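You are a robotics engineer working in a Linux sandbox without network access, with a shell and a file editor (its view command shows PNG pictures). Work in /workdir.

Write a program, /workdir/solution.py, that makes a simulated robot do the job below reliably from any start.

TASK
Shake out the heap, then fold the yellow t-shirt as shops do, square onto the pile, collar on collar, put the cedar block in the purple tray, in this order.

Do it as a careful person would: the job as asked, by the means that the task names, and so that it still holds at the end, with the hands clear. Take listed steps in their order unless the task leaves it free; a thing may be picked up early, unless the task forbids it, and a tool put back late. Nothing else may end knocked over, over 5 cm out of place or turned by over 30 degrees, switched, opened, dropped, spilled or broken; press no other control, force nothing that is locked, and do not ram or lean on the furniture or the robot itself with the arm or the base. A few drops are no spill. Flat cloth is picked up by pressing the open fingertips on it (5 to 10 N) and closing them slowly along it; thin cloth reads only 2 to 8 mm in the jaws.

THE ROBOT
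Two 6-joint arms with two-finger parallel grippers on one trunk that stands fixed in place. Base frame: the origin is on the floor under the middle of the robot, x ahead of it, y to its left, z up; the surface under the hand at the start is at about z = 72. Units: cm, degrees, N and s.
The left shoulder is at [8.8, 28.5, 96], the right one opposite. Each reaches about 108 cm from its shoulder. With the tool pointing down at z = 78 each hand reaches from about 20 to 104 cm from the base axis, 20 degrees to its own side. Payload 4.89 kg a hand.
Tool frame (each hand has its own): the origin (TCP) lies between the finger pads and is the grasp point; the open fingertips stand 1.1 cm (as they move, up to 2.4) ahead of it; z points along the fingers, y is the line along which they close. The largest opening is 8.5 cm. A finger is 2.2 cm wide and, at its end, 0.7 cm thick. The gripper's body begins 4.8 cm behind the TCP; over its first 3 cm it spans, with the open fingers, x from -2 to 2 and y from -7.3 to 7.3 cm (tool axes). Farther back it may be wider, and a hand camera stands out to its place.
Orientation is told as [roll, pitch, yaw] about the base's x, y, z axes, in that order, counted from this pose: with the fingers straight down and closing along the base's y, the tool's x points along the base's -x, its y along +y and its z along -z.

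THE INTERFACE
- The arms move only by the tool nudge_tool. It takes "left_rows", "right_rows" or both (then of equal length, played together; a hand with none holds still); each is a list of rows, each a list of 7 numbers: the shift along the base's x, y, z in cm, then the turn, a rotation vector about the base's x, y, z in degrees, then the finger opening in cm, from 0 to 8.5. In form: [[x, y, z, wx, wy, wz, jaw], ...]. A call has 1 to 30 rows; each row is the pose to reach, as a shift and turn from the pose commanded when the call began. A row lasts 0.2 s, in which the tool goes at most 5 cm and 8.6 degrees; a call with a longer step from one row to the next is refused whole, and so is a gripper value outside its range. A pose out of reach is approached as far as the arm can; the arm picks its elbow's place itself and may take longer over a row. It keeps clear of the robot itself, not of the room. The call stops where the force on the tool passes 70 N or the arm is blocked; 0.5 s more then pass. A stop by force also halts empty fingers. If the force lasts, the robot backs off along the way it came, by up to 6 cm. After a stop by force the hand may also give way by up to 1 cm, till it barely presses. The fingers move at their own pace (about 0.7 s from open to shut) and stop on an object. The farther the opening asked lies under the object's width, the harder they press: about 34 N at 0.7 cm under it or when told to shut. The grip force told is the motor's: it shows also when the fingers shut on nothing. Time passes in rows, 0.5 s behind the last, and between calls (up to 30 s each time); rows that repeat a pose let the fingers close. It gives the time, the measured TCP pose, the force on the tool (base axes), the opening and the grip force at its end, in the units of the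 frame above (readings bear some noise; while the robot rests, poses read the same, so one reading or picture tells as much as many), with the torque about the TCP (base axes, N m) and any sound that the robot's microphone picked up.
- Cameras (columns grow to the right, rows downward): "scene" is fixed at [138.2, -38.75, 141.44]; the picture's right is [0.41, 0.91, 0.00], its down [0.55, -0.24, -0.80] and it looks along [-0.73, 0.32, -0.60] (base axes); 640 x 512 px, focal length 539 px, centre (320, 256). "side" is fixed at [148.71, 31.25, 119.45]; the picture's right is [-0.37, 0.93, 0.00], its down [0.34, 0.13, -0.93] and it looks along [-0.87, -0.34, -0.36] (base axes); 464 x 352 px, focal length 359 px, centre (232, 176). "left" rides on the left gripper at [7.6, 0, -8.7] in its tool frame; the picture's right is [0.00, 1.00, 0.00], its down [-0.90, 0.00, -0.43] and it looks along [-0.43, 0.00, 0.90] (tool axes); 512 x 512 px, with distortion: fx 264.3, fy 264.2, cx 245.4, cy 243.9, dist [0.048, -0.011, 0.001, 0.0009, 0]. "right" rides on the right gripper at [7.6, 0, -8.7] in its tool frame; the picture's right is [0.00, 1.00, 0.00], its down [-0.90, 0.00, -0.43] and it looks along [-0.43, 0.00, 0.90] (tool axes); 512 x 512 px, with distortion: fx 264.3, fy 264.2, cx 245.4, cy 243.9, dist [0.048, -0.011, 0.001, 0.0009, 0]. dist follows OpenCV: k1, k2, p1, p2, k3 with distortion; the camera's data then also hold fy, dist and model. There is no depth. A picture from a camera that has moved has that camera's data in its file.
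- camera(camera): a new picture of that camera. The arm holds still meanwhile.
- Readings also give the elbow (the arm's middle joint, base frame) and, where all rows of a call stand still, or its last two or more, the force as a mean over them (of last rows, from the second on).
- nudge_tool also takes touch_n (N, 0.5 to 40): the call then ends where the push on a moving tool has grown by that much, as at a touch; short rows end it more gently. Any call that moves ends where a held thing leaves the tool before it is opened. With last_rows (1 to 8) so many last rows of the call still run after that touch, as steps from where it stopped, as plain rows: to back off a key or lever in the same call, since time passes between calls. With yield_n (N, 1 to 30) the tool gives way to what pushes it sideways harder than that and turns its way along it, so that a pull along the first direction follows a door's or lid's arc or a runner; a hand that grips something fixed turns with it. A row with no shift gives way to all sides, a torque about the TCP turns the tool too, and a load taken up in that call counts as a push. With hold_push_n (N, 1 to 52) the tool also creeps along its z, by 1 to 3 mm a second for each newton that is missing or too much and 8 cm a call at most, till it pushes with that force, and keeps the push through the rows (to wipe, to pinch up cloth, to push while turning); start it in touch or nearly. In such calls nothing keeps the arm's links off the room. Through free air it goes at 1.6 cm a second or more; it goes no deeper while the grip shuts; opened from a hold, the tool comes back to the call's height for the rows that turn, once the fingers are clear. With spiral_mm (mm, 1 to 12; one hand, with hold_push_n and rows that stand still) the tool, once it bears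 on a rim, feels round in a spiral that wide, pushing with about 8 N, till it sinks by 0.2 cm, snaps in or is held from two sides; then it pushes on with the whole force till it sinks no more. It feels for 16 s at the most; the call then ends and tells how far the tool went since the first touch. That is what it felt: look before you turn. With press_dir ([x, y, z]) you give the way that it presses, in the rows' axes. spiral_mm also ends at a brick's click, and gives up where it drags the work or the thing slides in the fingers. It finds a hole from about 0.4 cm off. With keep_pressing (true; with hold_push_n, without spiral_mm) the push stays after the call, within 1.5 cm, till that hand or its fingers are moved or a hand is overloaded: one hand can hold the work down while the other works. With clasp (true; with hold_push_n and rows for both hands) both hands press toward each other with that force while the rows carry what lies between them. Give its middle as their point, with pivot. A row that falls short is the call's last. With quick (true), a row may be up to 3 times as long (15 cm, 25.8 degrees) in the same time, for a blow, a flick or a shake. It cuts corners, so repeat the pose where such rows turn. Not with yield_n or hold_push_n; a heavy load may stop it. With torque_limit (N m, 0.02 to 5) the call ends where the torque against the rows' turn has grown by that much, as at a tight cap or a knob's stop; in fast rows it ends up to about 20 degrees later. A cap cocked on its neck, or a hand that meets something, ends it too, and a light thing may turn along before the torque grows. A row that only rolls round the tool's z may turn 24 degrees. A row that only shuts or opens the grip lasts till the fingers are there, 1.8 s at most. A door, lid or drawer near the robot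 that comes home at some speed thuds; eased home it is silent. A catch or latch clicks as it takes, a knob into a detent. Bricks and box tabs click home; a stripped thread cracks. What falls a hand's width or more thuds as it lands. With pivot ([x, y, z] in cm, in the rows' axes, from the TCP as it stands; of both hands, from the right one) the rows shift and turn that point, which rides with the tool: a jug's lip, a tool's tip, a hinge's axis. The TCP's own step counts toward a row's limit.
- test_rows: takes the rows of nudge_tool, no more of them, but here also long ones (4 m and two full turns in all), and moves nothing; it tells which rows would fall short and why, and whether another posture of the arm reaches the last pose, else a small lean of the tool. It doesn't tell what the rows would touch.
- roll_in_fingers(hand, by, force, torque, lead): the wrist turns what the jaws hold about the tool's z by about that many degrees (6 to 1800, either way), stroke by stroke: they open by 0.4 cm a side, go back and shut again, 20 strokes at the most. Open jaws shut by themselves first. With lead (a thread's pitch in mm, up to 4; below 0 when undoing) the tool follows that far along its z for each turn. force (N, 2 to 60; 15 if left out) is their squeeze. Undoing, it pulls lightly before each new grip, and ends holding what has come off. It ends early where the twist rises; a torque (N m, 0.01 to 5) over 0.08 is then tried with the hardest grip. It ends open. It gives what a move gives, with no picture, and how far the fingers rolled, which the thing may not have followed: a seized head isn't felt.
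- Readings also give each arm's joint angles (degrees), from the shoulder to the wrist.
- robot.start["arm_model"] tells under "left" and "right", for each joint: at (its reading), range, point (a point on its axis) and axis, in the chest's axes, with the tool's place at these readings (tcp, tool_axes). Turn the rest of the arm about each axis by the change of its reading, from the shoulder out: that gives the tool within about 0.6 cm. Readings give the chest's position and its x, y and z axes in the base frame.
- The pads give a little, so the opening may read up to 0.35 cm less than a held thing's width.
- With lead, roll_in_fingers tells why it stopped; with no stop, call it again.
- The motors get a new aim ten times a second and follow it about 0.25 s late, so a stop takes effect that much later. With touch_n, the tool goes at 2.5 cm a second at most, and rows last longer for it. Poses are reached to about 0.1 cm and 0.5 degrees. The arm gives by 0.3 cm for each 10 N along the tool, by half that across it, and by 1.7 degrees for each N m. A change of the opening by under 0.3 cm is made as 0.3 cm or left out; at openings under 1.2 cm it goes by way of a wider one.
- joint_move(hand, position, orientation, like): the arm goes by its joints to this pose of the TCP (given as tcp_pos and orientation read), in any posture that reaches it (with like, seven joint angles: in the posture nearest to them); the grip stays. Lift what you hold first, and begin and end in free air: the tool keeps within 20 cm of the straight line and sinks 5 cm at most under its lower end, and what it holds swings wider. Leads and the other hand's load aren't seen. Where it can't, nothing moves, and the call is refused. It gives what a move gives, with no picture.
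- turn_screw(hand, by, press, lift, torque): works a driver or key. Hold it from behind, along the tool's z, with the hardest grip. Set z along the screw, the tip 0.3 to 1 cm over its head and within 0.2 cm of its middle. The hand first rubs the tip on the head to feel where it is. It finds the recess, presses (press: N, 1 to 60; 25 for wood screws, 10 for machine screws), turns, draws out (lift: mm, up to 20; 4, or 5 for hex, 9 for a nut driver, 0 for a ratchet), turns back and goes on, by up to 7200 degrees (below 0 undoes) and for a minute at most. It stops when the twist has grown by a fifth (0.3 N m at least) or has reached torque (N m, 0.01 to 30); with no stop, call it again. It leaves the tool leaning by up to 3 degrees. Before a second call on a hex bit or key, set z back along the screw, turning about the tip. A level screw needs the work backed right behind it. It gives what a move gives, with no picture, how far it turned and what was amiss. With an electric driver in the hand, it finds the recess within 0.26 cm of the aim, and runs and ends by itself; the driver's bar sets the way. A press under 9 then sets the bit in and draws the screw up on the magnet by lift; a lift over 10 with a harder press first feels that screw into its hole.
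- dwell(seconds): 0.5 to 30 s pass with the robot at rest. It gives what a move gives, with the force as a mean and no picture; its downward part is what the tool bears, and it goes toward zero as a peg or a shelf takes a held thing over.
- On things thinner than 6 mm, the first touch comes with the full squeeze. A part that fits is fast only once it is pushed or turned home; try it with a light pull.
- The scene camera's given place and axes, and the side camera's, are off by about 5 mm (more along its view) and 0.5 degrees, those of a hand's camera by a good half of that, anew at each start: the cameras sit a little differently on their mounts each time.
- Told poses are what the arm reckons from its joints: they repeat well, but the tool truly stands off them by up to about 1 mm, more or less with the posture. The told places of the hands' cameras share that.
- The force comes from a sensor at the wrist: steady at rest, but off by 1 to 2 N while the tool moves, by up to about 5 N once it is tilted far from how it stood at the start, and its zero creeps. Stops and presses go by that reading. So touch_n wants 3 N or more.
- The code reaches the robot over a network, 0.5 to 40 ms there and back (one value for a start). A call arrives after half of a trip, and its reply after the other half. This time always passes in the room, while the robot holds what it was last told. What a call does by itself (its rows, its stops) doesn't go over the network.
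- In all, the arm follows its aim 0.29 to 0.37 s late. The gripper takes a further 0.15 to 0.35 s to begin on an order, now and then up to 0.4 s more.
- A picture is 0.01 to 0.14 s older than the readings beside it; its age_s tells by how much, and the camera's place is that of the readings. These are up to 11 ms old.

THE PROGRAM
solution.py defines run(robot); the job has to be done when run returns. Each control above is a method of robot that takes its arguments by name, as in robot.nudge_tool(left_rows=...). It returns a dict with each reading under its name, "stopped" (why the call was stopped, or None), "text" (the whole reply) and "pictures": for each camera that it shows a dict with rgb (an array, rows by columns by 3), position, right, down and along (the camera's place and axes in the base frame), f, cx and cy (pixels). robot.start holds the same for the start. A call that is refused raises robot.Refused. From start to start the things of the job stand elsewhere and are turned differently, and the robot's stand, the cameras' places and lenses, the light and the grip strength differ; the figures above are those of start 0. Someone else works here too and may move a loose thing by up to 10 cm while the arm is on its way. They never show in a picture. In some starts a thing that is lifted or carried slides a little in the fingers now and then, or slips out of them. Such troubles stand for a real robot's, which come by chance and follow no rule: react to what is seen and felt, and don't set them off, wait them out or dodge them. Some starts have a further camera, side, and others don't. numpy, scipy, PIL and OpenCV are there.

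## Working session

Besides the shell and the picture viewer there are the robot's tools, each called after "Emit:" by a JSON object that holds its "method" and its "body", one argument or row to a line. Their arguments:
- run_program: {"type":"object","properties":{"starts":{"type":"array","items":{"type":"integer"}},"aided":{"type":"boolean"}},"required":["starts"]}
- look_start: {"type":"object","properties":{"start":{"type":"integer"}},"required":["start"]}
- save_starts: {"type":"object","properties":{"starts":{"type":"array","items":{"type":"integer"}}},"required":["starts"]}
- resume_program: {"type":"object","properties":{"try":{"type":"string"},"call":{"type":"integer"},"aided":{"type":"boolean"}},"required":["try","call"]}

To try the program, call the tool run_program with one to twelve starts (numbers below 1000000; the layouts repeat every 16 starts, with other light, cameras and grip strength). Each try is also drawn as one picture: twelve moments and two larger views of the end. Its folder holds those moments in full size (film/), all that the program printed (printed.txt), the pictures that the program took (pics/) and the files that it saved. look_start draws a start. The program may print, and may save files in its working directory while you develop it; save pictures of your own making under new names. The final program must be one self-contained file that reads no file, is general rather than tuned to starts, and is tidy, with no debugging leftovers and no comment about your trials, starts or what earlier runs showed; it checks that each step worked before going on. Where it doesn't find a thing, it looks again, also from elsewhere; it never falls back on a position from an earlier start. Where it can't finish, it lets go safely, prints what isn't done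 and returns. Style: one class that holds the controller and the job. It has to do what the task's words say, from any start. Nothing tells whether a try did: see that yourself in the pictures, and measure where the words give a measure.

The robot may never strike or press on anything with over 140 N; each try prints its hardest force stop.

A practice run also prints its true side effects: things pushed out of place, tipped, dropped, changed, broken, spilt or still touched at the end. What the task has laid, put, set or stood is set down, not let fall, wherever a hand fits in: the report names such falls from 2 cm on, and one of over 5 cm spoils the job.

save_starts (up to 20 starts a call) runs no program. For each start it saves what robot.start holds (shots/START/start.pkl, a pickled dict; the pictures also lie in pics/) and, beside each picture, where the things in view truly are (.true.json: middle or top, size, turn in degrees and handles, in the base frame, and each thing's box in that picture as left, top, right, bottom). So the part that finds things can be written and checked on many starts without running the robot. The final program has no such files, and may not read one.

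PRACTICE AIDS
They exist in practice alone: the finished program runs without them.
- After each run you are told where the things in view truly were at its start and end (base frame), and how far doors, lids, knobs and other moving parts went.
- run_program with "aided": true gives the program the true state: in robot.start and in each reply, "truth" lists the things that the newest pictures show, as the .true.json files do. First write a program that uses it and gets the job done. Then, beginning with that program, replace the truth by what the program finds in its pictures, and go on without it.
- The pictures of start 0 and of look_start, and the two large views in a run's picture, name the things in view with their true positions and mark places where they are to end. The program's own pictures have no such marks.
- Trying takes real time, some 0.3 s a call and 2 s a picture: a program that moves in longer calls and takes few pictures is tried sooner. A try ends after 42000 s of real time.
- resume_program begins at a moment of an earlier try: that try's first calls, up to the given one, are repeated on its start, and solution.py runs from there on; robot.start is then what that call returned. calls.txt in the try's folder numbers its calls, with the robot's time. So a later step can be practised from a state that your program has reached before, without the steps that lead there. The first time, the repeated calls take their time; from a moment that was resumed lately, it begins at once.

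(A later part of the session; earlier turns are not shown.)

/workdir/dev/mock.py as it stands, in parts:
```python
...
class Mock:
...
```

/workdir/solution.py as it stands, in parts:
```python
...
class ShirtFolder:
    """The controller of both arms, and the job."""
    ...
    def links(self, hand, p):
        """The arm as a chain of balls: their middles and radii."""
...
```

View /workdir/dev/o.png

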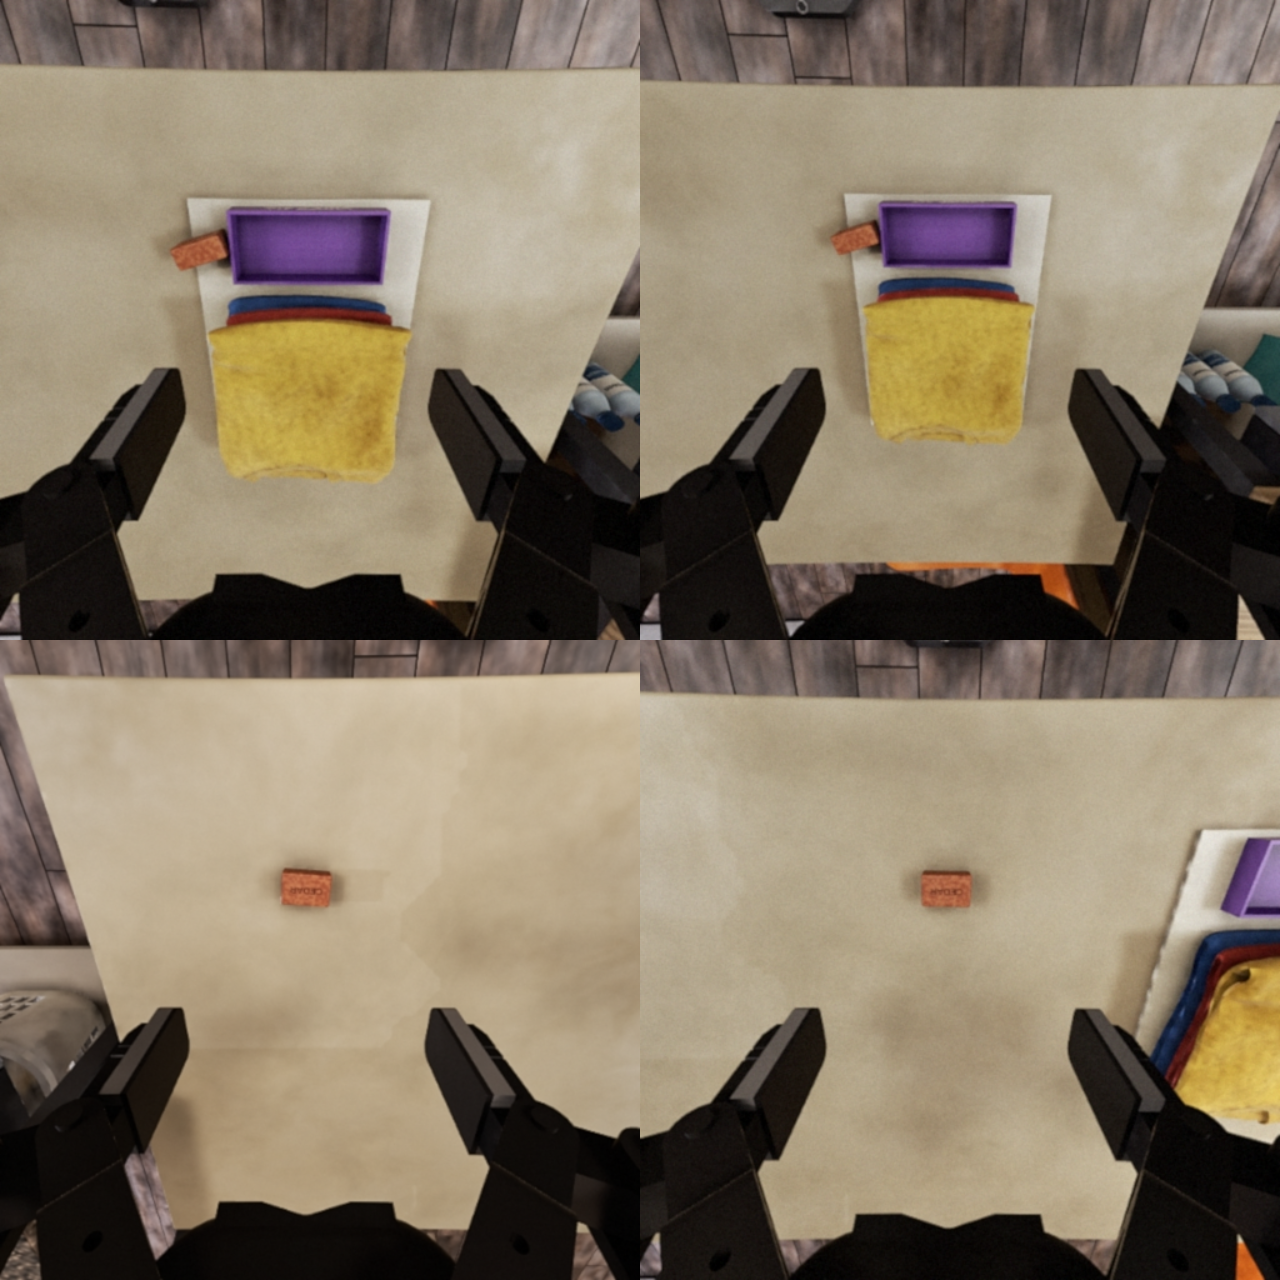

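```bash
cd /workdir && for s in 105 39 44 1602 3205 40 89; do echo == $s; grep -n -B4 -A3 "other arm" runs/015_start$s/log.txt | cut -c1-260 | head -24; done
```

```text
== 105
21-[  540  58.4]   down | [ 76.7 12.5 72. -49.3 1.8 1.7] F [-0.1, 0.3, 1.9] T [-9.0, -4.0] w 4.0 j -37 -38 | [ 75.2 -15.8 72.1 46.7 2. -1.9] F [0.4, 0.5, 2.8] T [-11.0, 7.0] w 4.0 j -37 37
22-[  552  59.5]   down | [ 76.7 12.5 72. -49.3 1.8 1.7] F [0.0, 0.3, 3.8] T [-6.0, 3.0] w 4.0 j -38 -38 | [ 75.2 -15.8 72.1 46.7 2. -1.9] F [-0.4, 0.2, 4.9] T [-9.0, 5.0] w 4.0 j -37 37
23-[  589  62.0]   pinched | [ 75.3 11.4 72. -49.4 1.8 1.6] F [2.0, 0.3, 6.4] T [-12.0, 10.0] w 0.36 j -36 -37 | [ 74. -14.5 72.1 46.7 1.6 -1.7] F [0.0, -1.0, 5.6] T [-2.0, 4.0] w 0.36 j -36 36
24-[  655  66.8]   lifted | [ 70.5 17.2 119. -136.4 0.1 0.1] F [0.4, -0.3, -0.1] T [3.0, 7.0] w 0.36 j -127 -126 | [ 45.5 17.2 119. -39.7 0.1 -0.1] F [-0.1, 0.1, -1.0] T [-2.0, -2.0] w 0.36 j 85 -85
25:[  680  68.7]     ! stopped in row 7 (left hand): the arm was blocked (arm near the other arm); the commanded pose is now the measured one
26-[  680  68.7]   taut | [ 72.9 17.1 119. -136.4 0.2 0.2] F [-1.3, -0.2, -0.1] T [1.0, 10.0] w 0.36 j -127 -127 | [ 43.1 17.2 119. -39.7 0. 0. ] F [1.2, 0.4, -0.4] T [-6.0, -11.0] w 0.36 j 87 -87
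27-[  793  77.5]   laid | [ 72.6 -13.4 73.2 -136.4 -0. -0.1] F [-0.7, 0.1, 0.2] T [0.0, 7.0] w 0.36 j -106 -105 | [ 43.4 -13.4 73.2 -39.8 -0.1 -0.2] F [1.1, 0.0, 0.1] T [2.0, 1.0] w 0.36 j 61 -61
28-[  808  79.6] place [65.0, 0.0] wanted [-1.0, -0.0]
== 39
21-[  543  62.4]   down | [ 78.9 11.5 72. -52.5 2. 1.7] F [0.1, 0.6, 1.7] T [-5.0, 3.0] w 4.08 j -40 -40 | [ 76.1 -17.9 72.1 40. 1.6 -1.9] F [0.0, 0.0, 3.5] T [-3.0, 7.0] w 4.0 j -32 32
22-[  554  63.4]   down | [ 78.9 11.6 71.9 -52.5 1.9 1.7] F [-0.2, 1.0, 4.0] T [-10.0, 4.0] w 4.08 j -40 -40 | [ 76.1 -17.9 72.1 40. 1.6 -1.9] F [-0.3, -0.5, 5.6] T [4.0, 12.0] w 4.0 j -32 32
23-[  589  65.8]   pinched | [ 77.5 10.5 72. -52.6 2. 1.5] F [0.9, 1.0, 5.0] T [-9.0, 3.0] w 0.28 j -39 -39 | [ 75.2 -16.5 72.1 40.1 1.5 -1.8] F [1.0, -1.3, 6.6] T [6.0, 2.0] w 0.28 j -31 31
24-[  651  70.6]   lifted | [ 71.1 17.2 119. -136.9 0.1 0.1] F [0.0, -0.3, -0.1] T [4.0, 2.0] w 0.28 j -127 -127 | [ 44.9 17.2 119. -44.8 -0. 0.1] F [-0.3, 0.3, -0.2] T [-4.0, -6.0] w 0.28 j 91 -90
25:[  671  72.3]     ! stopped in row 6 (left hand): the arm was blocked (arm near the other arm); the commanded pose is now the measured one
26-[  671  72.3]   taut | [ 73.1 17.2 118.8 -137.3 0.3 0.1] F [-1.9, 0.1, -0.3] T [-2.0, 6.0] w 0.28 j -128 -128 | [ 42.9 17.2 118.9 -44.8 -0. 0.1] F [1.8, 1.0, -0.2] T [-16.0, -7.0] w 0.28 j 92 -92
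27-[  780  81.0]   laid | [ 72.8 -13.4 73.3 -137.3 -0.1 -0.1] F [-0.6, 0.8, -0.1] T [-9.0, 12.0] w 0.28 j -106 -106 | [ 43.2 -13.4 73.3 -44.6 -0.4 0.1] F [0.8, 0.6, 0.7] T [-7.0, -8.0] w 0.28 j 66 -66
28-[  800  83.0] place [65.0, 0.0] wanted [-1.0, -0.0]
== 44
18-[  519  57.9] plans [5.8, 1.7, 6.3, 3.3, 5.8, 1.7, 6.3, 3.3]
19-[  532  62.5]   down | [ 77.3 11.8 72.2 -47.6 2. 1.8] F [-1.2, 0.0, 4.4] T [4.0, -1.0] w 4.06 j -35 -35 | [ 75.4 -17.2 72.1 42.3 1.5 -2. ] F [0.3, -0.7, 3.0] T [10.0, 7.0] w 4.06 j -34 34
20-[  571  65.0]   pinched | [ 76. 10.6 72.2 -47.7 1.9 1.9] F [1.2, 0.1, 5.2] T [3.0, 2.0] w 0.35 j -34 -34 | [ 74.3 -15.8 72.1 42.5 1.3 -2. ] F [0.2, -1.3, 6.7] T [-4.0, 1.0] w 0.35 j -33 33
21-[  635  69.5]   lifted | [ 70.8 17.2 119. -133.5 0.1 0.1] F [-0.1, -0.4, -0.8] T [8.0, 1.0] w 0.35 j -124 -124 | [ 45.2 17.2 119. -43.5 -0.1 0.2] F [0.1, 0.1, -0.7] T [3.0, 0.0] w 0.35 j 89 -89
22:[  658  71.3]     ! stopped in row 7 (left hand): the arm was blocked (arm near the other arm); the commanded pose is now the measured one
23-[  658  71.3]   taut | [ 73. 17.2 118.9 -133.4 0.3 0.1] F [-2.8, -0.6, -0.8] T [9.0, 3.0] w 0.35 j -124 -124 | [ 43.1 17.2 119. -43.5 -0.2 0.2] F [2.3, 0.2, 0.0] T [-2.0, -9.0] w 0.35 j 90 -90
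24-[  775  80.2]   laid | [ 72.6 -13.4 73.3 -133.4 -0.1 -0.3] F [-1.0, -0.6, -0.2] T [13.0, 11.0] w 0.35 j -102 -103 | [ 43.3 -13.4 73.2 -43.8 -0.2 -0.1] F [1.3, 0.7, 0.6] T [-7.0, -2.0] w 0.35 j 65 -65
25-[  789  82.3] place [65.0, 0.0] wanted [-1.0, -0.0]
== 1602
20-[  510  54.5] plans [5.8, 2.4, 6.3, 3.3, 5.8, 2.4, 6.3, 3.3]
21-[  523  58.9]   down | [ 76. 13.1 72.1 -46.7 2. 1.9] F [-0.2, 0.8, 2.7] T [-12.0, -3.0] w 4.0 j -35 -35 | [ 75.1 -15.2 72. 48.1 2. -1.8] F [-0.5, 0.3, 2.7] T [-8.0, -1.0] w 4.03 j -38 38
22-[  559  61.4]   pinched | [ 74.6 12. 72.1 -46.7 1.8 1.9] F [1.2, -0.2, 4.6] T [-9.0, 2.0] w 0.35 j -34 -34 | [ 73.9 -14. 72.1 48.1 2. -2. ] F [-0.3, -0.4, 3.9] T [-1.0, 6.0] w 0.35 j -37 37
23-[  626  66.1]   lifted | [ 70.5 17.2 119. -135.1 -0.1 0.3] F [-0.4, 0.1, -0.3] T [-1.0, -5.0] w 0.32 j -125 -125 | [ 45.5 17.2 119. -39.9 0.1 0. ] F [0.2, 0.3, -0.2] T [-2.0, 1.0] w 0.35 j 85 -85
24:[  653  68.0]     ! stopped in row 8 (left hand): the arm was blocked (arm near the other arm); the commanded pose is now the measured one
25-[  653  68.0]   taut | [ 73. 17.2 119. -135. -0.  0.3] F [-2.4, 0.1, 0.2] T [-1.0, 2.0] w 0.35 j -126 -126 | [ 43. 17.2 119. -39.9 0. 0. ] F [2.0, 0.3, 0.0] T [-5.0, -8.0] w 0.35 j 87 -87
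26-[  783  77.8]   laid | [ 72.8 -13.3 73.2 -135. -0.1 -0.2] F [-1.5, 1.2, 0.4] T [-15.0, 4.0] w 0.35 j -104 -104 | [ 43.3 -13.4 73.2 -39.8 -0.2 -0.1] F [1.9, 0.4, 0.4] T [-3.0, 3.0] w 0.35 j 61 -61
27-[  800  80.8] place [65.0, 0.0] wanted [-1.0, -0.0]
--
113-[ 2489 297.9]   down | [82.9 -5.9 72.1 66.7 2.4 -0.9] F [0.7, 0.3, 3.6] T [-8.0, 8.0] w 4.03 j 90 90 | [ 53.7 -21.4 72. -6. -0.3 -2.7] F [-1.5, -0.1, 7.7] T [11.0, 7.0] w 4.06 j 13 -13
114-[ 2587 300.4]   pinched | [81.4 -5.1 72.1 66.7 2.4 -0.9] F [2.2, -0.1, 5.3] T [-3.0, 15.0] w 0.35 j 90 90 | [ 54. -19.7 72.1 -6. -0.3 -2.6] F [-1.2, -0.9, 7.4] T [6.0, -3.0] w 0.29 j 15 -15
115-[ 2747 304.2]   lifted | [ 73.1 -12.5 118.9 2.3 -9.6 18.1] F [0.3, 1.3, 0.5] T [-15.0, 13.0] w 0.35 j 31 31 | [ 42.9 -12.4 118.9 2.4 -20.6 -1.1] F [2.9, -0.5, 1.2] T [11.0, 43.0] w 0.29 j 23 -23
116-[ 2834 307.1]   taut | [ 77.5 -12.5 119.1 1.9 -15.4 20.9] F [-1.8, 0.8, 0.3] T [-8.0, 28.0] w 0.35 j 30 30 | [ 38.5 -12.5 118.9 2. -20.9 -0.9] F [5.0, -0.3, 0.7] T [7.0, 25.0] w 0.29 j 27 -27
117:[ 3056 314.6]     ! right hand out of reach, approached as far as the arm can: row 15 (row 15: the arm would meet the other arm; short by 1.4 cm and 2.0 degrees)
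118:[ 3087 315.5]     ! right hand out of reach, approached as far as the arm can: row 1 (row 1: the arm would meet the other arm; short by 2.4 cm and 3.0 degrees)
119:[ 3149 316.6]     ! right hand out of reach, approached as far as the arm can: row 1 (row 1: the arm would meet the other arm; short by 2.1 cm and 3.0 degrees)
120:[ 3187 317.7]     ! right hand out of reach, approached as far as the arm can: row 2 (row 2: the arm would meet the other arm; short by 2.6 cm and 3.0 degrees)
121-[ 3187 317.7] SETBACK an arm was held up: out of reach
122:[ 3597 329.4]     ! right hand out of reach, approached as far as the arm can: row 2 (row 2: the arm would meet the other arm; short by 3.3 cm and 0.0 degrees)
123-[ 3612 336.6] place [65.0, 0.0] wanted [-1.0, -0.0]
124-[ 3619 338.6] snap 14 [56.1, -0.3] 989
125-[ 3619 338.6] hems [(np.float32(2.8), array([ 57. , -12.2,  96.1])), (np.float32(3.04), array([ 62.3, -11. , 126. ])), (np.float32(3.26), array([  69.8,    4.1, -176.6])), (np.float32(2.21), array([ 47.9,  12.4, -79.8]))]
--
137-[ 4384 367.6] plans [5.8, 2.8, 6.3, 3.3, 5.8, 2.8, 6.3, 3.3]
== 3205
22-[  544  58.3]   down | [ 75.7 16.1 72.1 -52.6 2. 1.5] F [0.3, 0.4, 1.8] T [-7.0, 2.0] w 4.0 j -43 -43 | [ 73.4 -12.5 72.1 43.1 1.8 -2. ] F [0.5, 1.0, 2.4] T [-13.0, 4.0] w 4.0 j -31 31
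23-[  557  59.3]   down | [ 75.7 16.1 72. -52.6 2. 1.7] F [0.3, 1.0, 4.4] T [-14.0, 12.0] w 4.0 j -43 -43 | [ 73.5 -12.5 72.1 43.1 1.8 -1.9] F [0.2, 0.4, 4.6] T [-7.0, 8.0] w 4.0 j -31 31
24-[  596  61.8]   pinched | [ 74.3 15.1 72.1 -52.6 1.8 1.5] F [1.8, 0.2, 5.2] T [-7.0, 8.0] w 0.32 j -42 -43 | [ 72.4 -11.2 72.1 43.1 1.6 -1.7] F [0.3, -0.2, 6.7] T [-16.0, 15.0] w 0.32 j -30 30
25-[  657  66.2]   lifted | [ 70.7 17.2 119. -138.4 -0.2 0.1] F [0.2, 0.4, -0.4] T [-6.0, 5.0] w 0.32 j -129 -128 | [ 45.3 17.2 119. -42.4 0.1 -0.2] F [1.5, 0.5, -0.4] T [-7.0, 20.0] w 0.29 j 88 -88
26:[  682  68.1]     ! left hand out of reach, approached as far as the arm can: row 6 (row 6: the arm would meet the other arm; short by 0.3 cm and 0.0 degrees)
27-[  682  68.1]   taut | [ 72.9 17.2 119. -138.3 -0.1 0.1] F [-2.6, 0.4, -0.5] T [-6.0, 11.0] w 0.32 j -129 -129 | [ 43.1 17.3 119. -42.3 -0.1 -0.2] F [3.0, 0.4, -0.3] T [-7.0, -4.0] w 0.29 j 89 -89
28-[  792  76.9]   laid | [ 72.6 -13.5 73.3 -138.3 0.1 -0.1] F [-2.1, 0.5, 0.4] T [-6.0, 2.0] w 0.32 j -107 -107 | [ 43.4 -13.4 73.2 -42.6 -0.1 0.1] F [2.6, 0.7, -0.2] T [-8.0, 6.0] w 0.29 j 64 -63
29-[  806  78.9] place [64.0, 4.0] wanted [-1.0, -0.0]
== 40
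== 89
```

```bash
cd /workdir && for s in 46 47 1610 51; do echo == $s; grep -E "place|plans|other arm|flat|front|taut|snap" runs/015_start$s/log.txt | cut -c1-230 | head -48; done
```

```text
== 46
[   11   6.3] place [70.8, -4.2] wanted [1.0, 0.0]
[   16   9.9] snap 1 [93.1, -41.1] 303
[  207  33.2] snap 2 [78.8, -8.6] 601
[  207  33.2] plans [7.5, 6.5]
[  422  50.0]   taut | [ 61.3 18.7 119. -27. 0. 0.2] F [-0.7, -1.2, -0.1] T [1.0, -9.0] w 0.32 j -17 -17 | [ 61.3 -27.2 118.9 -16.7 -0.1 -0.2] F [0.1, 0.9, 0.2] T [3.0, 2.0] w 0.41 j 18 -18
[  565  59.8] place [70.8, -4.2] wanted [1.0, 0.0]
[  570  62.3] snap 3 [72.5, -3.5] 1097
[  570  62.3] flat [55.5, -3.4, -0.5] 10.36 11.21 32.86
[  570  62.3] plans [6.2, -15.0, 5.3, -0.6, 6.2, -15.0, 5.3, -0.6]
[  730  78.9]   taut | [ 82. -16.1 119. -43.9 -27.9 22.1] F [-3.9, -0.4, 1.5] T [13.0, 18.0] w 0.32 j -14 -14 | [ 51.5 -15.9 119. 49.2 -0.3 -0. ] F [3.0, 0.2, -0.3] T [-2.0, -14.0] w 0.24 j -34 34
[  855  89.6] place [70.8, -4.2] wanted [1.0, 0.0]
[  859  92.7] snap 4 [68.1, -3.9] 1414
[  859  92.7] flat [68.9, 17.3, -92.9] 1.38 1.18 43.32
[  859  92.7] front [7.199999809265137, 5.5]
[  859  92.7] plans [7.0, -14.5, 7.0, -14.5, 3.1, -2.1, -6.0, 3.1, -2.1, -6.0]
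[  973 107.0]   taut | [ 81.4 -15.9 118.9 -38.8 -27.7 21.9] F [-3.1, -0.6, 1.5] T [20.0, 21.0] w 0.32 j -9 -9 | [ 52. -15.9 119. 39.9 0.3 0.1] F [2.0, 0.0, 0.3] T [0.0, -24.0] w 0.24 j -25 25
[ 1091 118.8] place [70.8, -4.2] wanted [1.0, 0.0]
[ 1095 121.9] snap 5 [67.6, -4.0] 1432
[ 1095 121.9] flat [67.1, 17.3, -89.4] 1.51 0.52 43.19
[ 1095 121.9] front [5.099999904632568, 5.0]
[ 1096 121.9] plans [7.1, -17.0, 7.1, -17.0, 6.3, 1.2, -2.7, 6.3, 1.2, -2.7]
[ 1216 137.1]   taut | [ 82. -15.9 119.1 -42.9 -28.8 21.9] F [-4.0, -0.2, 2.0] T [16.0, 19.0] w 0.32 j -13 -13 | [ 51.6 -15.9 119. 44.3 -0.4 0.1] F [2.7, -0.4, -0.3] T [3.0, -19.0] w 0.24 j -29 29
[ 1328 148.8] place [70.8, -4.2] wanted [1.0, 0.0]
[ 1332 152.0] snap 6 [67.6, -3.7] 1443
[ 1332 152.0] flat [67.9, 17.7, -91.9] 1.62 0.75 43.53
[ 1332 152.0] front [4.099999904632568, 4.599999904632568]
[ 1333 152.0] plans [7.0, -19.9, 7.0, -19.9, 12.2, 7.1, 3.2, 12.3, 7.0, -19.6]
[ 1460 167.0]   taut | [ 59.7 11.2 119. -41.3 -0.7 0.5] F [-0.1, -3.4, 0.4] T [-6.0, 1.0] w 0.24 j -24 -24 | [ 59.5 -19.8 119. -0.2 0.2 -0.5] F [-0.8, 2.1, -0.2] T [26.0, -12.0] w 0.28 j 9 -9
[ 1563 177.5] place [70.8, -4.2] wanted [1.0, 0.0]
[ 1567 180.3] snap 7 [72.0, -5.0] 1424
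[ 1567 180.3] flat [93.4, -4.3, -177.6] 1.47 1.58 43.41
[ 1567 180.3] front [5.699999809265137, 8.0]
[ 1567 180.3] plans [-1.2, -0.0]
[ 1569 183.4]     ! left hand out of reach, approached as far as the arm can: row 10 (row 10: the arm would meet the other arm; short by 1.9 cm and 0.0 degrees) / right hand out of reach, approached as far as the arm can: row 10 (
[ 1570 184.2]     ! right hand out of reach, approached as far as the arm can: row 1 (row 1: the arm would meet the other arm; short by 3.7 cm and 0.0 degrees)
[ 1631 190.2]     ! left hand out of reach, approached as far as the arm can: row 2 (row 2: the arm would meet the other arm; short by 1.7 cm and 3.0 degrees)
[ 1690 197.7] snap 8 [72.0, -1.8] 1122
[ 1690 197.7] plans [2.6, -1.4]
[ 1801 213.1] snap 9 [72.5, -5.8] 782
[ 1801 213.1] plans [-15.5, 0.8]
[ 1888 230.8] snap 10 [62.4, -6.1] 401
[ 2104 261.9] snap 11 [77.8, 34.9] 418
[ 2105 261.9] front [44.599998474121094]
[ 2107 263.6] snap 12 [77.8, 34.9] 418
[ 2109 265.5] snap 13 [77.8, 34.9] 418
[ 2125 280.5] snap 14 [77.8, 34.9] 418
[ 2128 283.6] snap 15 [77.8, 34.9] 418
[ 2154 312.2] snap 16 [77.8, 34.9] 418
== 47
[   11   6.9] place [70.2, -4.0] wanted [1.0, 0.0]
[   14   9.9] snap 1 [89.9, -45.4] 301
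[  219  31.2] snap 2 [75.9, -8.5] 619
[  219  31.2] plans [7.5, 6.5]
[  405  45.7]   taut | [ 60.7 18.9 119. -22.4 0. 0. ] F [-0.9, -0.8, 0.7] T [-6.0, -13.0] w 0.35 j -12 -13 | [ 60.8 -27. 118.9 -15.3 -0.1 -0.2] F [-0.1, 1.7, -0.7] T [-12.0, -1.0] w 0.35 j 17 -17
[  545  55.8] place [70.2, -4.0] wanted [1.0, 0.0]
[  552  58.7] snap 3 [72.4, -3.3] 1050
[  552  58.7] flat [56.1, -2.2, -3.6] 11.25 12.03 33.26
[  552  58.7] plans [6.3, -18.0, 5.3, -2.4, 6.3, -18.0, 5.3, -2.4]
[  705  75.4]   taut | [ 81. -16.5 119. -42.8 -26.9 21.7] F [-4.0, -1.1, 1.2] T [20.0, 5.0] w 0.33 j -13 -13 | [ 51.5 -16.4 119. 48.3 -0.3 -0.2] F [2.6, 0.5, -0.8] T [-10.0, -15.0] w 0.24 j -34 34
[  832  86.6] place [70.2, -4.0] wanted [1.0, 0.0]
[  836  90.0] snap 4 [67.2, -4.6] 1397
[  836  90.0] flat [67.7, 16.6, -91.4] 1.16 0.95 43.09
[  836  90.0] front [6.400000095367432, 7.400000095367432]
[  836  90.0] plans [7.1, -14.0, 7.1, -14.0, 5.4, 0.3, -3.6, 12.3, 7.1, -21.1]
[  962 105.8]   taut | [ 59.1 10.9 119.1 -47.7 -0.4 0.3] F [-1.0, -3.1, 0.4] T [-18.0, -14.0] w 0.29 j -30 -30 | [ 59. -18.9 118.9 3.2 0.1 -0.3] F [-0.5, 3.9, -0.8] T [2.0, -8.0] w 0.35 j 7 -7
[ 1068 116.5] place [70.2, -4.0] wanted [1.0, 0.0]
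[ 1072 120.2] snap 5 [71.8, -5.5] 1354
[ 1072 120.2] flat [92.9, -5.7, 179.6] 1.06 2.08 43.11
[ 1072 120.2] front [5.400000095367432, 5.599999904632568]
[ 1072 120.2] plans [-0.8, 1.5]
[ 1075 124.1]     ! right hand out of reach, approached as far as the arm can: row 10 (row 10: the arm would meet the other arm; short by 1.2 cm and 0.0 degrees)
[ 1194 138.2] snap 6 [72.0, -2.6] 1077
[ 1194 138.2] plans [2.6, 0.6]
[ 1341 154.0] snap 7 [72.1, -6.5] 753
[ 1341 154.0] plans [-15.0, 0.5]
[ 1515 173.7] snap 8 [61.9, -6.6] 381
[ 1821 201.5] snap 9 [77.3, 35.2] 370
[ 1821 201.5] front [46.099998474121094]
[ 1823 203.3] snap 10 [77.3, 35.2] 370
[ 1826 205.4] snap 11 [77.3, 35.2] 370
[ 1833 215.8] snap 12 [77.3, 35.2] 370
[ 1836 219.2] snap 13 [77.3, 35.2] 370
[ 1845 226.8] snap 14 [79.9, 36.0] 413
[ 1847 229.8] snap 15 [79.9, 36.0] 413
[ 1861 247.3] snap 16 [79.9, 36.0] 413
[ 1864 249.9] snap 17 [79.9, 36.0] 413
[ 1875 264.3] snap 18 [79.9, 36.0] 413
[ 1878 266.6] snap 19 [79.9, 36.0] 413
== 1610
[   10   6.1] place [69.5, -4.2] wanted [1.0, 0.0]
[   14   9.0] snap 1 [89.0, -39.6] 294
[  236  30.0] snap 2 [74.9, -4.7] 479
[  236  30.0] plans [7.5, 6.5]
[  492  46.2]   taut | [ 60.1 16.9 118.9 -12.9 -0.1 0.2] F [0.3, -2.3, 0.1] T [-23.0, 4.0] w 0.64 j -1 -1 | [ 59.9 -25.5 119. -18.5 -0. -0.3] F [0.3, 2.8, 0.2] T [15.0, 7.0] w 0.24 j 22 -22
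[  668  56.9] place [69.5, -4.2] wanted [1.0, 0.0]
[  672  60.2] snap 3 [75.3, -2.4] 979
[  672  60.2] flat [60.1, -1.6, -2.0] 13.04 13.97 28.85
[  672  60.2] plans [6.1, -17.0, 5.3, -1.7, 6.1, -17.0, 5.3, -1.7]
[  829  78.1]   taut | [ 80.8 -15.3 119.1 -44. -26.2 20.4] F [-2.7, -1.2, 0.3] T [15.0, 15.0] w 0.32 j -15 -15 | [ 50.2 -15.5 118.9 42.8 -0.1 0. ] F [2.8, -0.3, -0.3] T [2.0, -8.0] w 0.24 j -27 27
[  934  89.1] place [69.5, -4.2] wanted [1.0, 0.0]
[  938  92.3] snap 4 [66.3, -4.0] 1389
[  938  92.3] flat [66.1, 17.1, -90.0] 1.19 1.04 42.91
[  938  92.3] front [6.900000095367432, 6.300000190734863]
[  939  92.3] plans [7.0, -19.6, 7.0, -19.6, 12.2, 7.0, 1.1, 12.2, 7.0, 1.1]
[ 1053 107.4]   taut | [ 58.4 10.6 119. -46.7 -0.3 0.4] F [0.1, -2.3, 0.1] T [-13.0, 2.0] w 0.28 j -28 -29 | [ 58.2 -19.1 119.1 -109.8 0. -0.2] F [0.2, 2.2, 0.0] T [13.0, 2.0] w 0.36 j 120 -120
[ 1147 117.9] place [69.5, -4.2] wanted [1.0, 0.0]
[ 1151 121.7] snap 5 [70.5, -5.0] 1392
[ 1151 121.7] flat [91.6, -4.3, -178.1] 1.43 1.16 43.27
[ 1151 121.7] front [5.599999904632568, 3.9000000953674316]
[ 1151 121.7] plans [-0.5, 1.7]
[ 1154 124.8]     ! right hand out of reach, approached as far as the arm can: row 10 (row 10: the arm would meet the other arm; short by 0.5 cm and 0.0 degrees)
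[ 1270 138.8] snap 6 [70.7, -1.8] 1107
[ 1270 138.8] plans [2.6, 0.4]
[ 1399 154.5] snap 7 [71.0, -5.9] 747
[ 1399 154.5] plans [-14.2, -0.1]
[ 1571 173.7] snap 8 [60.3, -6.1] 379
[ 1849 200.8] snap 9 [77.7, 34.8] 379
[ 1850 200.8] front [44.20000076293945]
[ 1857 206.9] place [69.5, -4.2] wanted [1.0, 0.0]
[ 1860 210.4] snap 10 [77.9, 34.7] 405
[ 2074 240.3] snap 11 [67.3, -8.3] 319
[ 2074 240.3] plans [7.2, 6.2]
[ 2198 255.7]   taut | [ 59.9 15.9 118.8 5. -0. 0.3] F [0.0, -2.0, -0.2] T [-17.0, -1.0] w 0.32 j 18 18 | [ 60.1 -24.3 119. -10.1 -0.1 0. ] F [-0.1, 2.6, -0.9] T [9.0, 0.0] w 0.15 j 14 -15
[ 2256 266.5] place [69.5, -4.2] wanted [1.0, 0.0]
[ 2259 269.8] snap 12 [76.0, -5.2] 846
[ 2259 269.8] plans [7.5, 6.5]
[ 2398 284.8]   taut | [ 60. 13.7 119.1 57.3 0.3 0.1] F [0.6, -1.0, -0.1] T [-22.0, 6.0] w 0.36 j 72 72 | [ 59.9 -22.3 119.1 -63.8 0. -0.1] F [-0.1, 1.8, -0.2] T [11.0, -1.0] w 0.32 j 70 -70
[ 2696 294.7] place [69.5, -4.2] wanted [1.0, 0.0]
[ 2701 297.6] snap 13 [71.0, -3.1] 1290
[ 2702 297.6] flat [74.4, 17.1, -100.7] 2.32 2.85 41.73
[ 2702 297.6] plans [6.5, -13.6, 6.5, -13.6, -2.3, -6.2, 6.9, -20.9]
[ 3019 312.8]   taut | [ 50.2 -15.4 118.9 47.9 -0.1 -0.1] F [2.1, 1.1, -0.2] T [-18.0, -7.0] w 0.32 j 90 90 | [ 80.8 -15.5 118.9 90.8 -6.9 -2.6] F [-2.3, -0.4, 0.2] T [8.0, 7.0] w 0.32 j -82 81
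[ 3339 324.5] place [69.5, -4.2] wanted [1.0, 0.0]
[ 3346 327.8] snap 14 [67.3, -3.6] 1365
[ 3346 327.8] flat [65.8, 17.2, -86.8] 0.76 1.09 42.61
[ 3346 327.8] front [6.400000095367432, 3.5]
[ 3347 327.8] plans [7.0, -18.2, 7.0, -18.2, 12.0, 6.8, 0.3, 12.0, 6.8, 0.3]
== 51
[   10   6.1] place [65.0, 0.0] wanted [1.0, 0.0]
[   16  10.8] snap 1 [64.7, -18.2] 304
[   16  10.8] plans [0.2, -0.8, 6.9, 5.9]
[  220  27.4]   taut | [ 55.5 18. 119. -16.4 0. 0.1] F [-0.4, -0.4, 0.0] T [1.0, -6.0] w 0.23 j -5 -5 | [ 55.5 -18. 119. -4.2 0.1 -0.2] F [-0.1, 0.4, -0.4] T [-2.0, -3.0] w 0.26 j 16 -16
[  353  37.6] place [65.0, 0.0] wanted [1.0, 0.0]
[  357  40.1] snap 2 [63.9, -0.3] 913
[  357  40.1] flat [49.3, 1.1, -3.7] 15.61 15.95 33.71
[  357  40.1] plans [6.3, -27.6, 6.3, -28.3, 6.3, -27.6, 6.3, -28.3]
[  519  57.1]   taut | [ 75.4 -16.7 119.1 -48.8 -20.7 17.7] F [-3.9, 0.0, -0.3] T [0.0, 1.0] w 0.26 j -17 -17 | [ 44.6 -16.7 119. 47.9 -0.3 -0.2] F [3.6, -0.2, -0.6] T [1.0, -7.0] w 0.23 j -32 32
[  659  68.2] place [65.0, 0.0] wanted [1.0, 0.0]
[  663  71.4] snap 3 [59.9, -5.2] 1430
[  663  71.4] flat [60.1, 16.2, -91.6] 1.85 0.4 43.39
[  663  71.4] front [5.400000095367432, 6.900000095367432]
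[  664  71.4] plans [7.1, -28.2, 7.1, -28.2, 12.2, 7.1, 4.2, 12.2, 7.1, 4.2]
[  814  88.2]   taut | [ 53.8 15.1 118.9 -42.7 -0.2 0.6] F [0.4, -2.1, -0.4] T [-16.0, 3.0] w 0.26 j -28 -28 | [ 53.8 -15.2 119. 47.7 0.3 0. ] F [0.3, 2.2, -1.3] T [16.0, 3.0] w 0.33 j -33 33
[  917  98.8] place [65.0, 0.0] wanted [1.0, 0.0]
[  921 101.5] snap 4 [65.5, -0.4] 1451
[  921 101.5] flat [86.9, 0.0, 180.4] 1.77 0.57 43.7
[  921 101.5] front [6.900000095367432, 6.800000190734863]
[  921 101.5] plans [0.7, 2.6]
[ 1044 119.0] snap 5 [65.6, 3.2] 1097
[ 1045 119.0] plans [2.6, 1.3]
[ 1172 136.4] snap 6 [65.9, -0.4] 756
[ 1172 136.4] plans [-13.5, 2.3]
[ 1315 154.3] snap 7 [55.8, -0.5] 374
[ 1690 185.3] snap 8 [53.2, 59.4] 380
[ 1690 185.3] front [43.0]
[ 1692 187.0] snap 9 [53.2, 59.4] 380
[ 1695 189.4] snap 10 [53.2, 59.4] 380
[ 1715 208.4] snap 11 [53.2, 59.4] 380
[ 1717 209.6] snap 12 [53.2, 59.4] 380
```

```bash
cd /workdir/dev && cat > t13.py <<'E'
from mock import *
r=Mock(0); b=ShirtFolder(r)
names=['upper','fore','fore-knuckle','link','wrist','palm','lens','fingers']
def P(x,y,z,yaw,a,c,jaw=0): return np.array([x,y,z,yaw,a,c,jaw],float)
def g(tag,L,R):
    (p,r),(q,s)=b.links('left',L),b.links('right',R)
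    D=np.linalg.norm(p[:,None]-q[None],axis=2)-r[:,None]-s[None]
    M=D.reshape(8,12,8,12).min((1,3)); o=np.dstack(np.unravel_index(np.argsort(M.ravel())[:3],M.shape))[0]
    i,j=np.unravel_index(D.argmin(),D.shape)
    print(tag,[(names[i],names[j],round(M[i,j],1)) for i,j in o],p[i],q[j])
if __name__=='__main__':
    g('stop105',P(72.9,17.1,119,-136.4,0,0),P(43.1,17.2,119,-39.7,0,0))
    g('ok105',P(70.5,17.1,119,-136.4,0,0),P(45.5,17.2,119,-39.7,0,0))
    g('stop39',P(73.1,17.2,118.8,-137.3,0,0),P(42.9,17.2,119,-44.8,0,0))
    g('46',P(58.7,-24.9,72.2,2.3,0,-2.9,4),P(91.9,-19.7,72.1,2.6,0.1,-1.7,4))
    g('46up',P(58.7,-24.9,85,2.3,0,-2.9,4),P(91.9,-19.7,85,2.6,0.1,-1.7,4))
    g('46shut',P(58.7,-23,75,2.3,0,5,0),P(91.9,-18,74,2.6,0.1,5,0))
    g('ok',P(82,-16.1,119,-43.9,-27.9,22.1),P(51.5,-15.9,119,49.2,0,0))
    g('ok',P(75.4,-16.7,119,-48.8,-20.7,17.7),P(44.6,-16.7,119,47.9,0,0))
    g('ok',P(50.2,-15.4,119,47.9,0,0),P(80.8,-15.5,119,90.8,-6.9,-2.6))
    g('ok',P(77.5,-12.5,119,1.9,-15.4,20.9),P(38.5,-12.5,119,2,-20.9,-.9))
    g('bad',P(77.5,12.5,76,1.9,-5,0),P(38.5,12.5,76,2,-20.9,-.9))
E
python t13.py; cd ..; grep -h "taut" runs/01[345]_*/log.txt | awk '{print}' | cut -c1-200 | grep -E "\[ ?[0-9.]+ +(1[5-9])\.[0-9]* " | grep -E "\| \[ ?(4|5)[0-9]\.[0-9]* +1[0-9]" | head -20; head -c 1500 runs/015_start105/calls.txt
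```

```text
stop105 [('upper', 'lens', np.float64(1.3)), ('fore', 'lens', np.float64(6.4)), ('upper', 'wrist', np.float64(6.9))] [ 27.   24.5 131.3] [ 37.3  22.1 131.5]
ok105 [('link', 'link', np.float64(3.5)), ('fore-knuckle', 'link', np.float64(4.3)), ('link', 'wrist', np.float64(4.5))] [ 59.7  19.  145.7] [ 46.2  17.9 145.7]
stop39 [('upper', 'lens', np.float64(1.3)), ('fore', 'lens', np.float64(5.9)), ('upper', 'wrist', np.float64(6.6))] [ 27.2  24.5 131.2] [ 37.5  22.6 131.5]
46 [('link', 'fore', np.float64(2.1)), ('fore-knuckle', 'upper', np.float64(2.4)), ('wrist', 'fore', np.float64(2.5))] [ 59.4 -26.9  98.6] [ 62.9 -36.7 104.8]
46up [('fore-knuckle', 'upper', np.float64(-1.7)), ('link', 'upper', np.float64(-1.0)), ('link', 'fore', np.float64(0.3))] [ 50.7 -20.1 111.8] [ 43.  -24.7 114.1]
46shut [('fore-knuckle', 'upper', np.float64(1.5)), ('link', 'upper', np.float64(2.3)), ('link', 'fore', np.float64(3.2))] [ 50.5 -14.9 101. ] [ 44.1 -22.4 108.8]
ok [('fore-knuckle', 'wrist', np.float64(6.5)), ('link', 'wrist', np.float64(7.3)), ('fore-knuckle', 'link', np.float64(8.8))] [ 62.1  -3.6 135. ] [ 51.5 -15.9 134.7]
ok [('fore-knuckle', 'wrist', np.float64(7.9)), ('fore-knuckle', 'link', np.float64(8.3)), ('link', 'wrist', np.float64(8.6))] [ 57.9  -5.1 138.2] [ 44.6 -16.7 138.7]
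ok [('lens', 'upper', np.float64(3.9)), ('link', 'link', np.float64(6.1)), ('lens', 'fore', np.float64(6.2))] [ 45.1 -21.  131.5] [ 33.5 -23.5 126. ]
ok [('upper', 'wrist', np.float64(19.0)), ('upper', 'palm', np.float64(19.2)), ('upper', 'lens', np.float64(19.9))] [ 29.5  15.7 123.4] [ 33.9 -12.7 131.1]
bad [('upper', 'wrist', np.float64(7.2)), ('upper', 'link', np.float64(7.3)), ('upper', 'fore-knuckle', np.float64(12.5))] [ 22.7  24.  113.9] [ 28.6  12.1 101.9]
[  187  25.9]   taut | [ 55.4 18. 119. -18.9 0.1 -0.1] F [-1.6, 0.2, 0.5] T [-5.0, -24.0] w 0.23 j -7 -7 | [ 55.5 -18. 119. -3.8 0. 0. ] F [-0.3, 0.2, -1.1] T [-1.0, -3.0] w 0.23 j 16 -16
[  917 101.9]   taut | [ 53.9 18.2 118.9 -51.1 -0.1 0.6] F [1.0, -3.4, -0.9] T [-2.0, 15.0] w 0.28 j -39 -39 | [ 53.7 -10.7 119.1 66.4 0.4 -0.2] F [0.5, 3.0, -0.2] T [5.0, 6.0] w 0.25 j -47 47
[  798  68.3]   taut | [ 42.9 17.2 119.1 -46.2 -0.2 -0.1] F [2.7, -0.1, 0.0] T [1.0, -18.0] w 0.24 j -30 -30 | [ 73.1 17.2 118.9 45.9 -18.1 -16.6] F [-2.4, -0.7, -0.9] T [15.0, 17.0] w 0.28 j -13 13
[ 1957 216.5]   taut | [ 43.3 17.2 119.1 -43.4 -0.5 0.3] F [2.7, -0.3, -0.6] T [5.0, -12.0] w 0.28 j -27 -27 | [ 72.6 17.2 119. 46.1 -17.3 -16.1] F [-3.0, -0.8, -0.7] T [11.0, 6.0] w 0.24 j -14 14
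[  773  69.0]   taut | [ 42.5 17.2 118.9 -47. -0.1 0.1] F [2.9, 0.6, -0.1] T [-10.0, -4.0] w 0.29 j -30 -31 | [ 73.5 17.2 118.9 48. -18.5 -16.8] F [-1.3, 0.6, -0.1] T [-9.0, 28.0] w 0.4 j -16 16
[  303  27.6]   taut | [ 55.5 18. 119. -18.1 -0.1 -0.1] F [-0.1, -0.9, -0.3] T [8.0, 0.0] w 0.23 j -6 -7 | [ 55.5 -18. 118.9 -2.1 0. 0.1] F [0.0, -0.6, -0.4] T [13.0, 1.0] w 0.19 j 14 -14
[  909  86.1]   taut | [ 53.9 15.2 119. -46.8 -0.3 0. ] F [-0.1, -2.8, 0.2] T [-9.0, -1.0] w 0.23 j -32 -32 | [ 53.7 -15.1 119. 46.1 0.3 -0.3] F [-1.4, 3.0, -0.3] T [7.0, -20.0] w 0.27 j -31 31
[  816  68.7]   taut | [ 42.7 17.2 119. -45.9 -0.1 -0.1] F [2.8, -0.1, -0.6] T [1.0, -4.0] w 0.28 j -29 -29 | [ 73.2 17.3 118.9 47.4 -18.1 -16.8] F [-2.1, -0.7, -1.1] T [13.0, 7.0] w 0.28 j -15 15
[  815  71.0]   taut | [ 42.7 17.2 119. -48.8 -0.2 -0.1] F [2.3, -0.3, 0.1] T [4.0, -19.0] w 0.26 j -32 -32 | [ 73.3 17.3 119. 47.9 -18.7 -16.7] F [-3.5, -0.1, -0.9] T [9.0, -5.0] w 0.26 j -16 15
[  807  70.8]   taut | [ 42.4 17.2 118.9 -46.3 -0.4 0.1] F [3.8, 0.1, 0.2] T [0.0, -11.0] w 0.28 j -30 -30 | [ 73.6 17.3 119.1 45.5 -18.1 -17. ] F [-5.1, 0.0, -0.7] T [-2.0, -6.0] w 0.31 j -13 13
[  825  73.5]   taut | [ 42.6 17.2 119. -46.2 -0.3 -0.1] F [3.1, -0.3, -0.6] T [2.0, -5.0] w 0.23 j -30 -30 | [ 73.4 17.2 119.2 46. -18.4 -16.6] F [-3.4, -0.3, -0.8] T [5.0, -5.0] w 0.31 j -14 14
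[ 1338 132.0]   taut | [ 55.5 19.4 118.9 -24.1 -0.1 -0.2] F [-0.1, -2.7, -0.6] T [-5.0, 1.0] w 0.31 j -14 -14 | [ 55.5 -15.8 119. 33. -0.2 0.1] F [0.5, 1.3, -0.4] T [23.0, 7.0] w 0.21 j -19 19
[ 1724 188.2]   taut | [ 73.5 17.3 119. -135.6 0.3 -0.3] F [-2.6, -0.9, -0.3] T [10.0, 5.0] w 0.31 j -126 -126 | [ 42.1 17.2 119.1 -52.8 0. -0.2] F [3.7, -0.6, -0.7] T [9.0, 10.0] w 0.29 j 100 -100
[  822  70.7]   taut | [ 42.8 17.2 119. -45.6 0.1 0.1] F [3.1, -0.4, -0.1] T [5.0, 1.0] w 0.24 j -29 -29 | [ 73.2 17.2 118.9 46.3 -17.9 -16.5] F [-2.5, -1.1, 0.6] T [10.0, 14.0] w 0.27 j -14 14
[  839  74.6]   taut | [ 42.9 17.2 119. -42.9 -0.2 0.1] F [2.8, -0.1, -1.1] T [1.0, -15.0] w 0.24 j -26 -27 | [ 73.2 17.3 119. 45.2 -18.2 -16.3] F [-3.5, -0.3, -2.3] T [14.0, -2.0] w 0.32 j -13 13
[  820  71.9]   taut | [ 42.3 17.2 118.9 -44.8 -0.2 -0.1] F [4.5, 0.0, 0.1] T [0.0, -5.0] w 0.25 j -28 -28 | [ 73.6 17.3 118.9 45. -18.9 -17. ] F [-4.5, 0.4, -1.2] T [-4.0, 1.0] w 0.28 j -13 13
[  800  72.3]   taut | [ 42.7 17.2 119. -44. -0.4 -0.1] F [2.4, 0.0, 0.0] T [-1.0, -19.0] w 0.24 j -28 -27 | [ 73.3 17.2 119. 43.2 -18.4 -16.6] F [-1.1, -2.0, -0.3] T [28.0, 41.0] w 0.27 j -11 11
[  680  68.7]   taut | [ 72.9 17.1 119. -136.4 0.2 0.2] F [-1.3, -0.2, -0.1] T [1.0, 10.0] w 0.36 j -127 -127 | [ 43.1 17.2 119. -39.7 0. 0. ] F [1.2, 0.4, -0.4] T [-6.0, -11.0] w 0.36 j 87 -87
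[  653  68.0]   taut | [ 73. 17.2 119. -135. -0.  0.3] F [-2.4, 0.1, 0.2] T [-1.0, 2.0] w 0.35 j -126 -126 | [ 43. 17.2 119. -39.9 0. 0. ] F [2.0, 0.3, 0.0] T [-5.0, -8.0] w 0.35 j 87 -87
[ 4793 382.4]   taut | [ 73.1 17.1 119. -137.4 0.  0.1] F [-1.5, 0.1, -0.3] T [-1.0, 18.0] w 0.32 j -128 -128 | [ 42.9 17.2 118.9 -47.4 -0.3 0. ] F [2.9, -0.6, 0.1] T [10.0, 1.0] w 0.32 j 94 -94
1 2.1 s nudge_tool
2 2.1 s camera
3 2.1 s camera
4 3.6 s nudge_tool
5 3.6 s camera
6 3.7 s camera
7 6.7 s nudge_tool
8 6.7 s camera
9 9.5 s nudge_tool
10 9.5 s camera
11 13.1 s nudge_tool
12 14.3 s nudge_tool
13 15.4 s nudge_tool
14 17.9 s nudge_tool
15 21.5 s nudge_tool
16 24.2 s nudge_tool
17 27.2 s nudge_tool
18 27.2 s camera
19 27.3 s camera
20 30.3 s nudge_tool
21 31.6 s nudge_tool
22 32.6 s nudge_tool
23 35.1 s nudge_tool
24 38.6 s nudge_tool
25 40.9 s nudge_tool
26 45.0 s nudge_tool
27 45.0 s camera
28 49.5 s nudge_tool
29 51.5 s nudge_tool
30 54.0 s nudge_tool
31 54.0 s camera
32 54.1 s camera
33 57.2 s nudge_tool
34 58.4 s nudge_tool
35 59.5 s nudge_tool
36 62.0 s nudge_tool
37 66.8 s nudge_tool
38 68.7 s nudge_tool
39 72.4 s nudge_tool
40 72.5 s camera
41 77.5 s nudge_tool
42 79.6 s nudge_tool
43 84.1 s nudge_tool
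44 84.1 s camera
45 84.2 s camera
46 87.9 s nudge_tool
47 89.2 s nudge_tool
48 90.3 s nudge_tool
49 92.7 s nudge_tool
50 97.2 s nudge_tool
51 99.1 s nudge_tool
52 103.5 s nudge_tool
53 103.5 s camera
54 108.6 s nudge_tool
55 110.7 s nudge_tool
56 115.0 s nudge_tool
57 115.0 s camera
58 115.0 s camera
59 118.5 s nudge_tool
60 119.8 s nudge_tool
61 120.8 s nudge_tool
62 123.3 s nudge_tool
63 126.4 s nudge_tool
64 126.4 s camera
65 128.7 s nudge_tool
66 131.5 s nudge_tool
67 131.5 s camera
68 131.5 s camera
69 134.9 s nudge_tool
70 136.2 s nudge_tool
71 137.3 s nudge_tool
72 139.7 s nudge_tool
73 142.6 s nudge_tool
74 142.6 s camera
75 144.9 s nudge_tool
76 1
```

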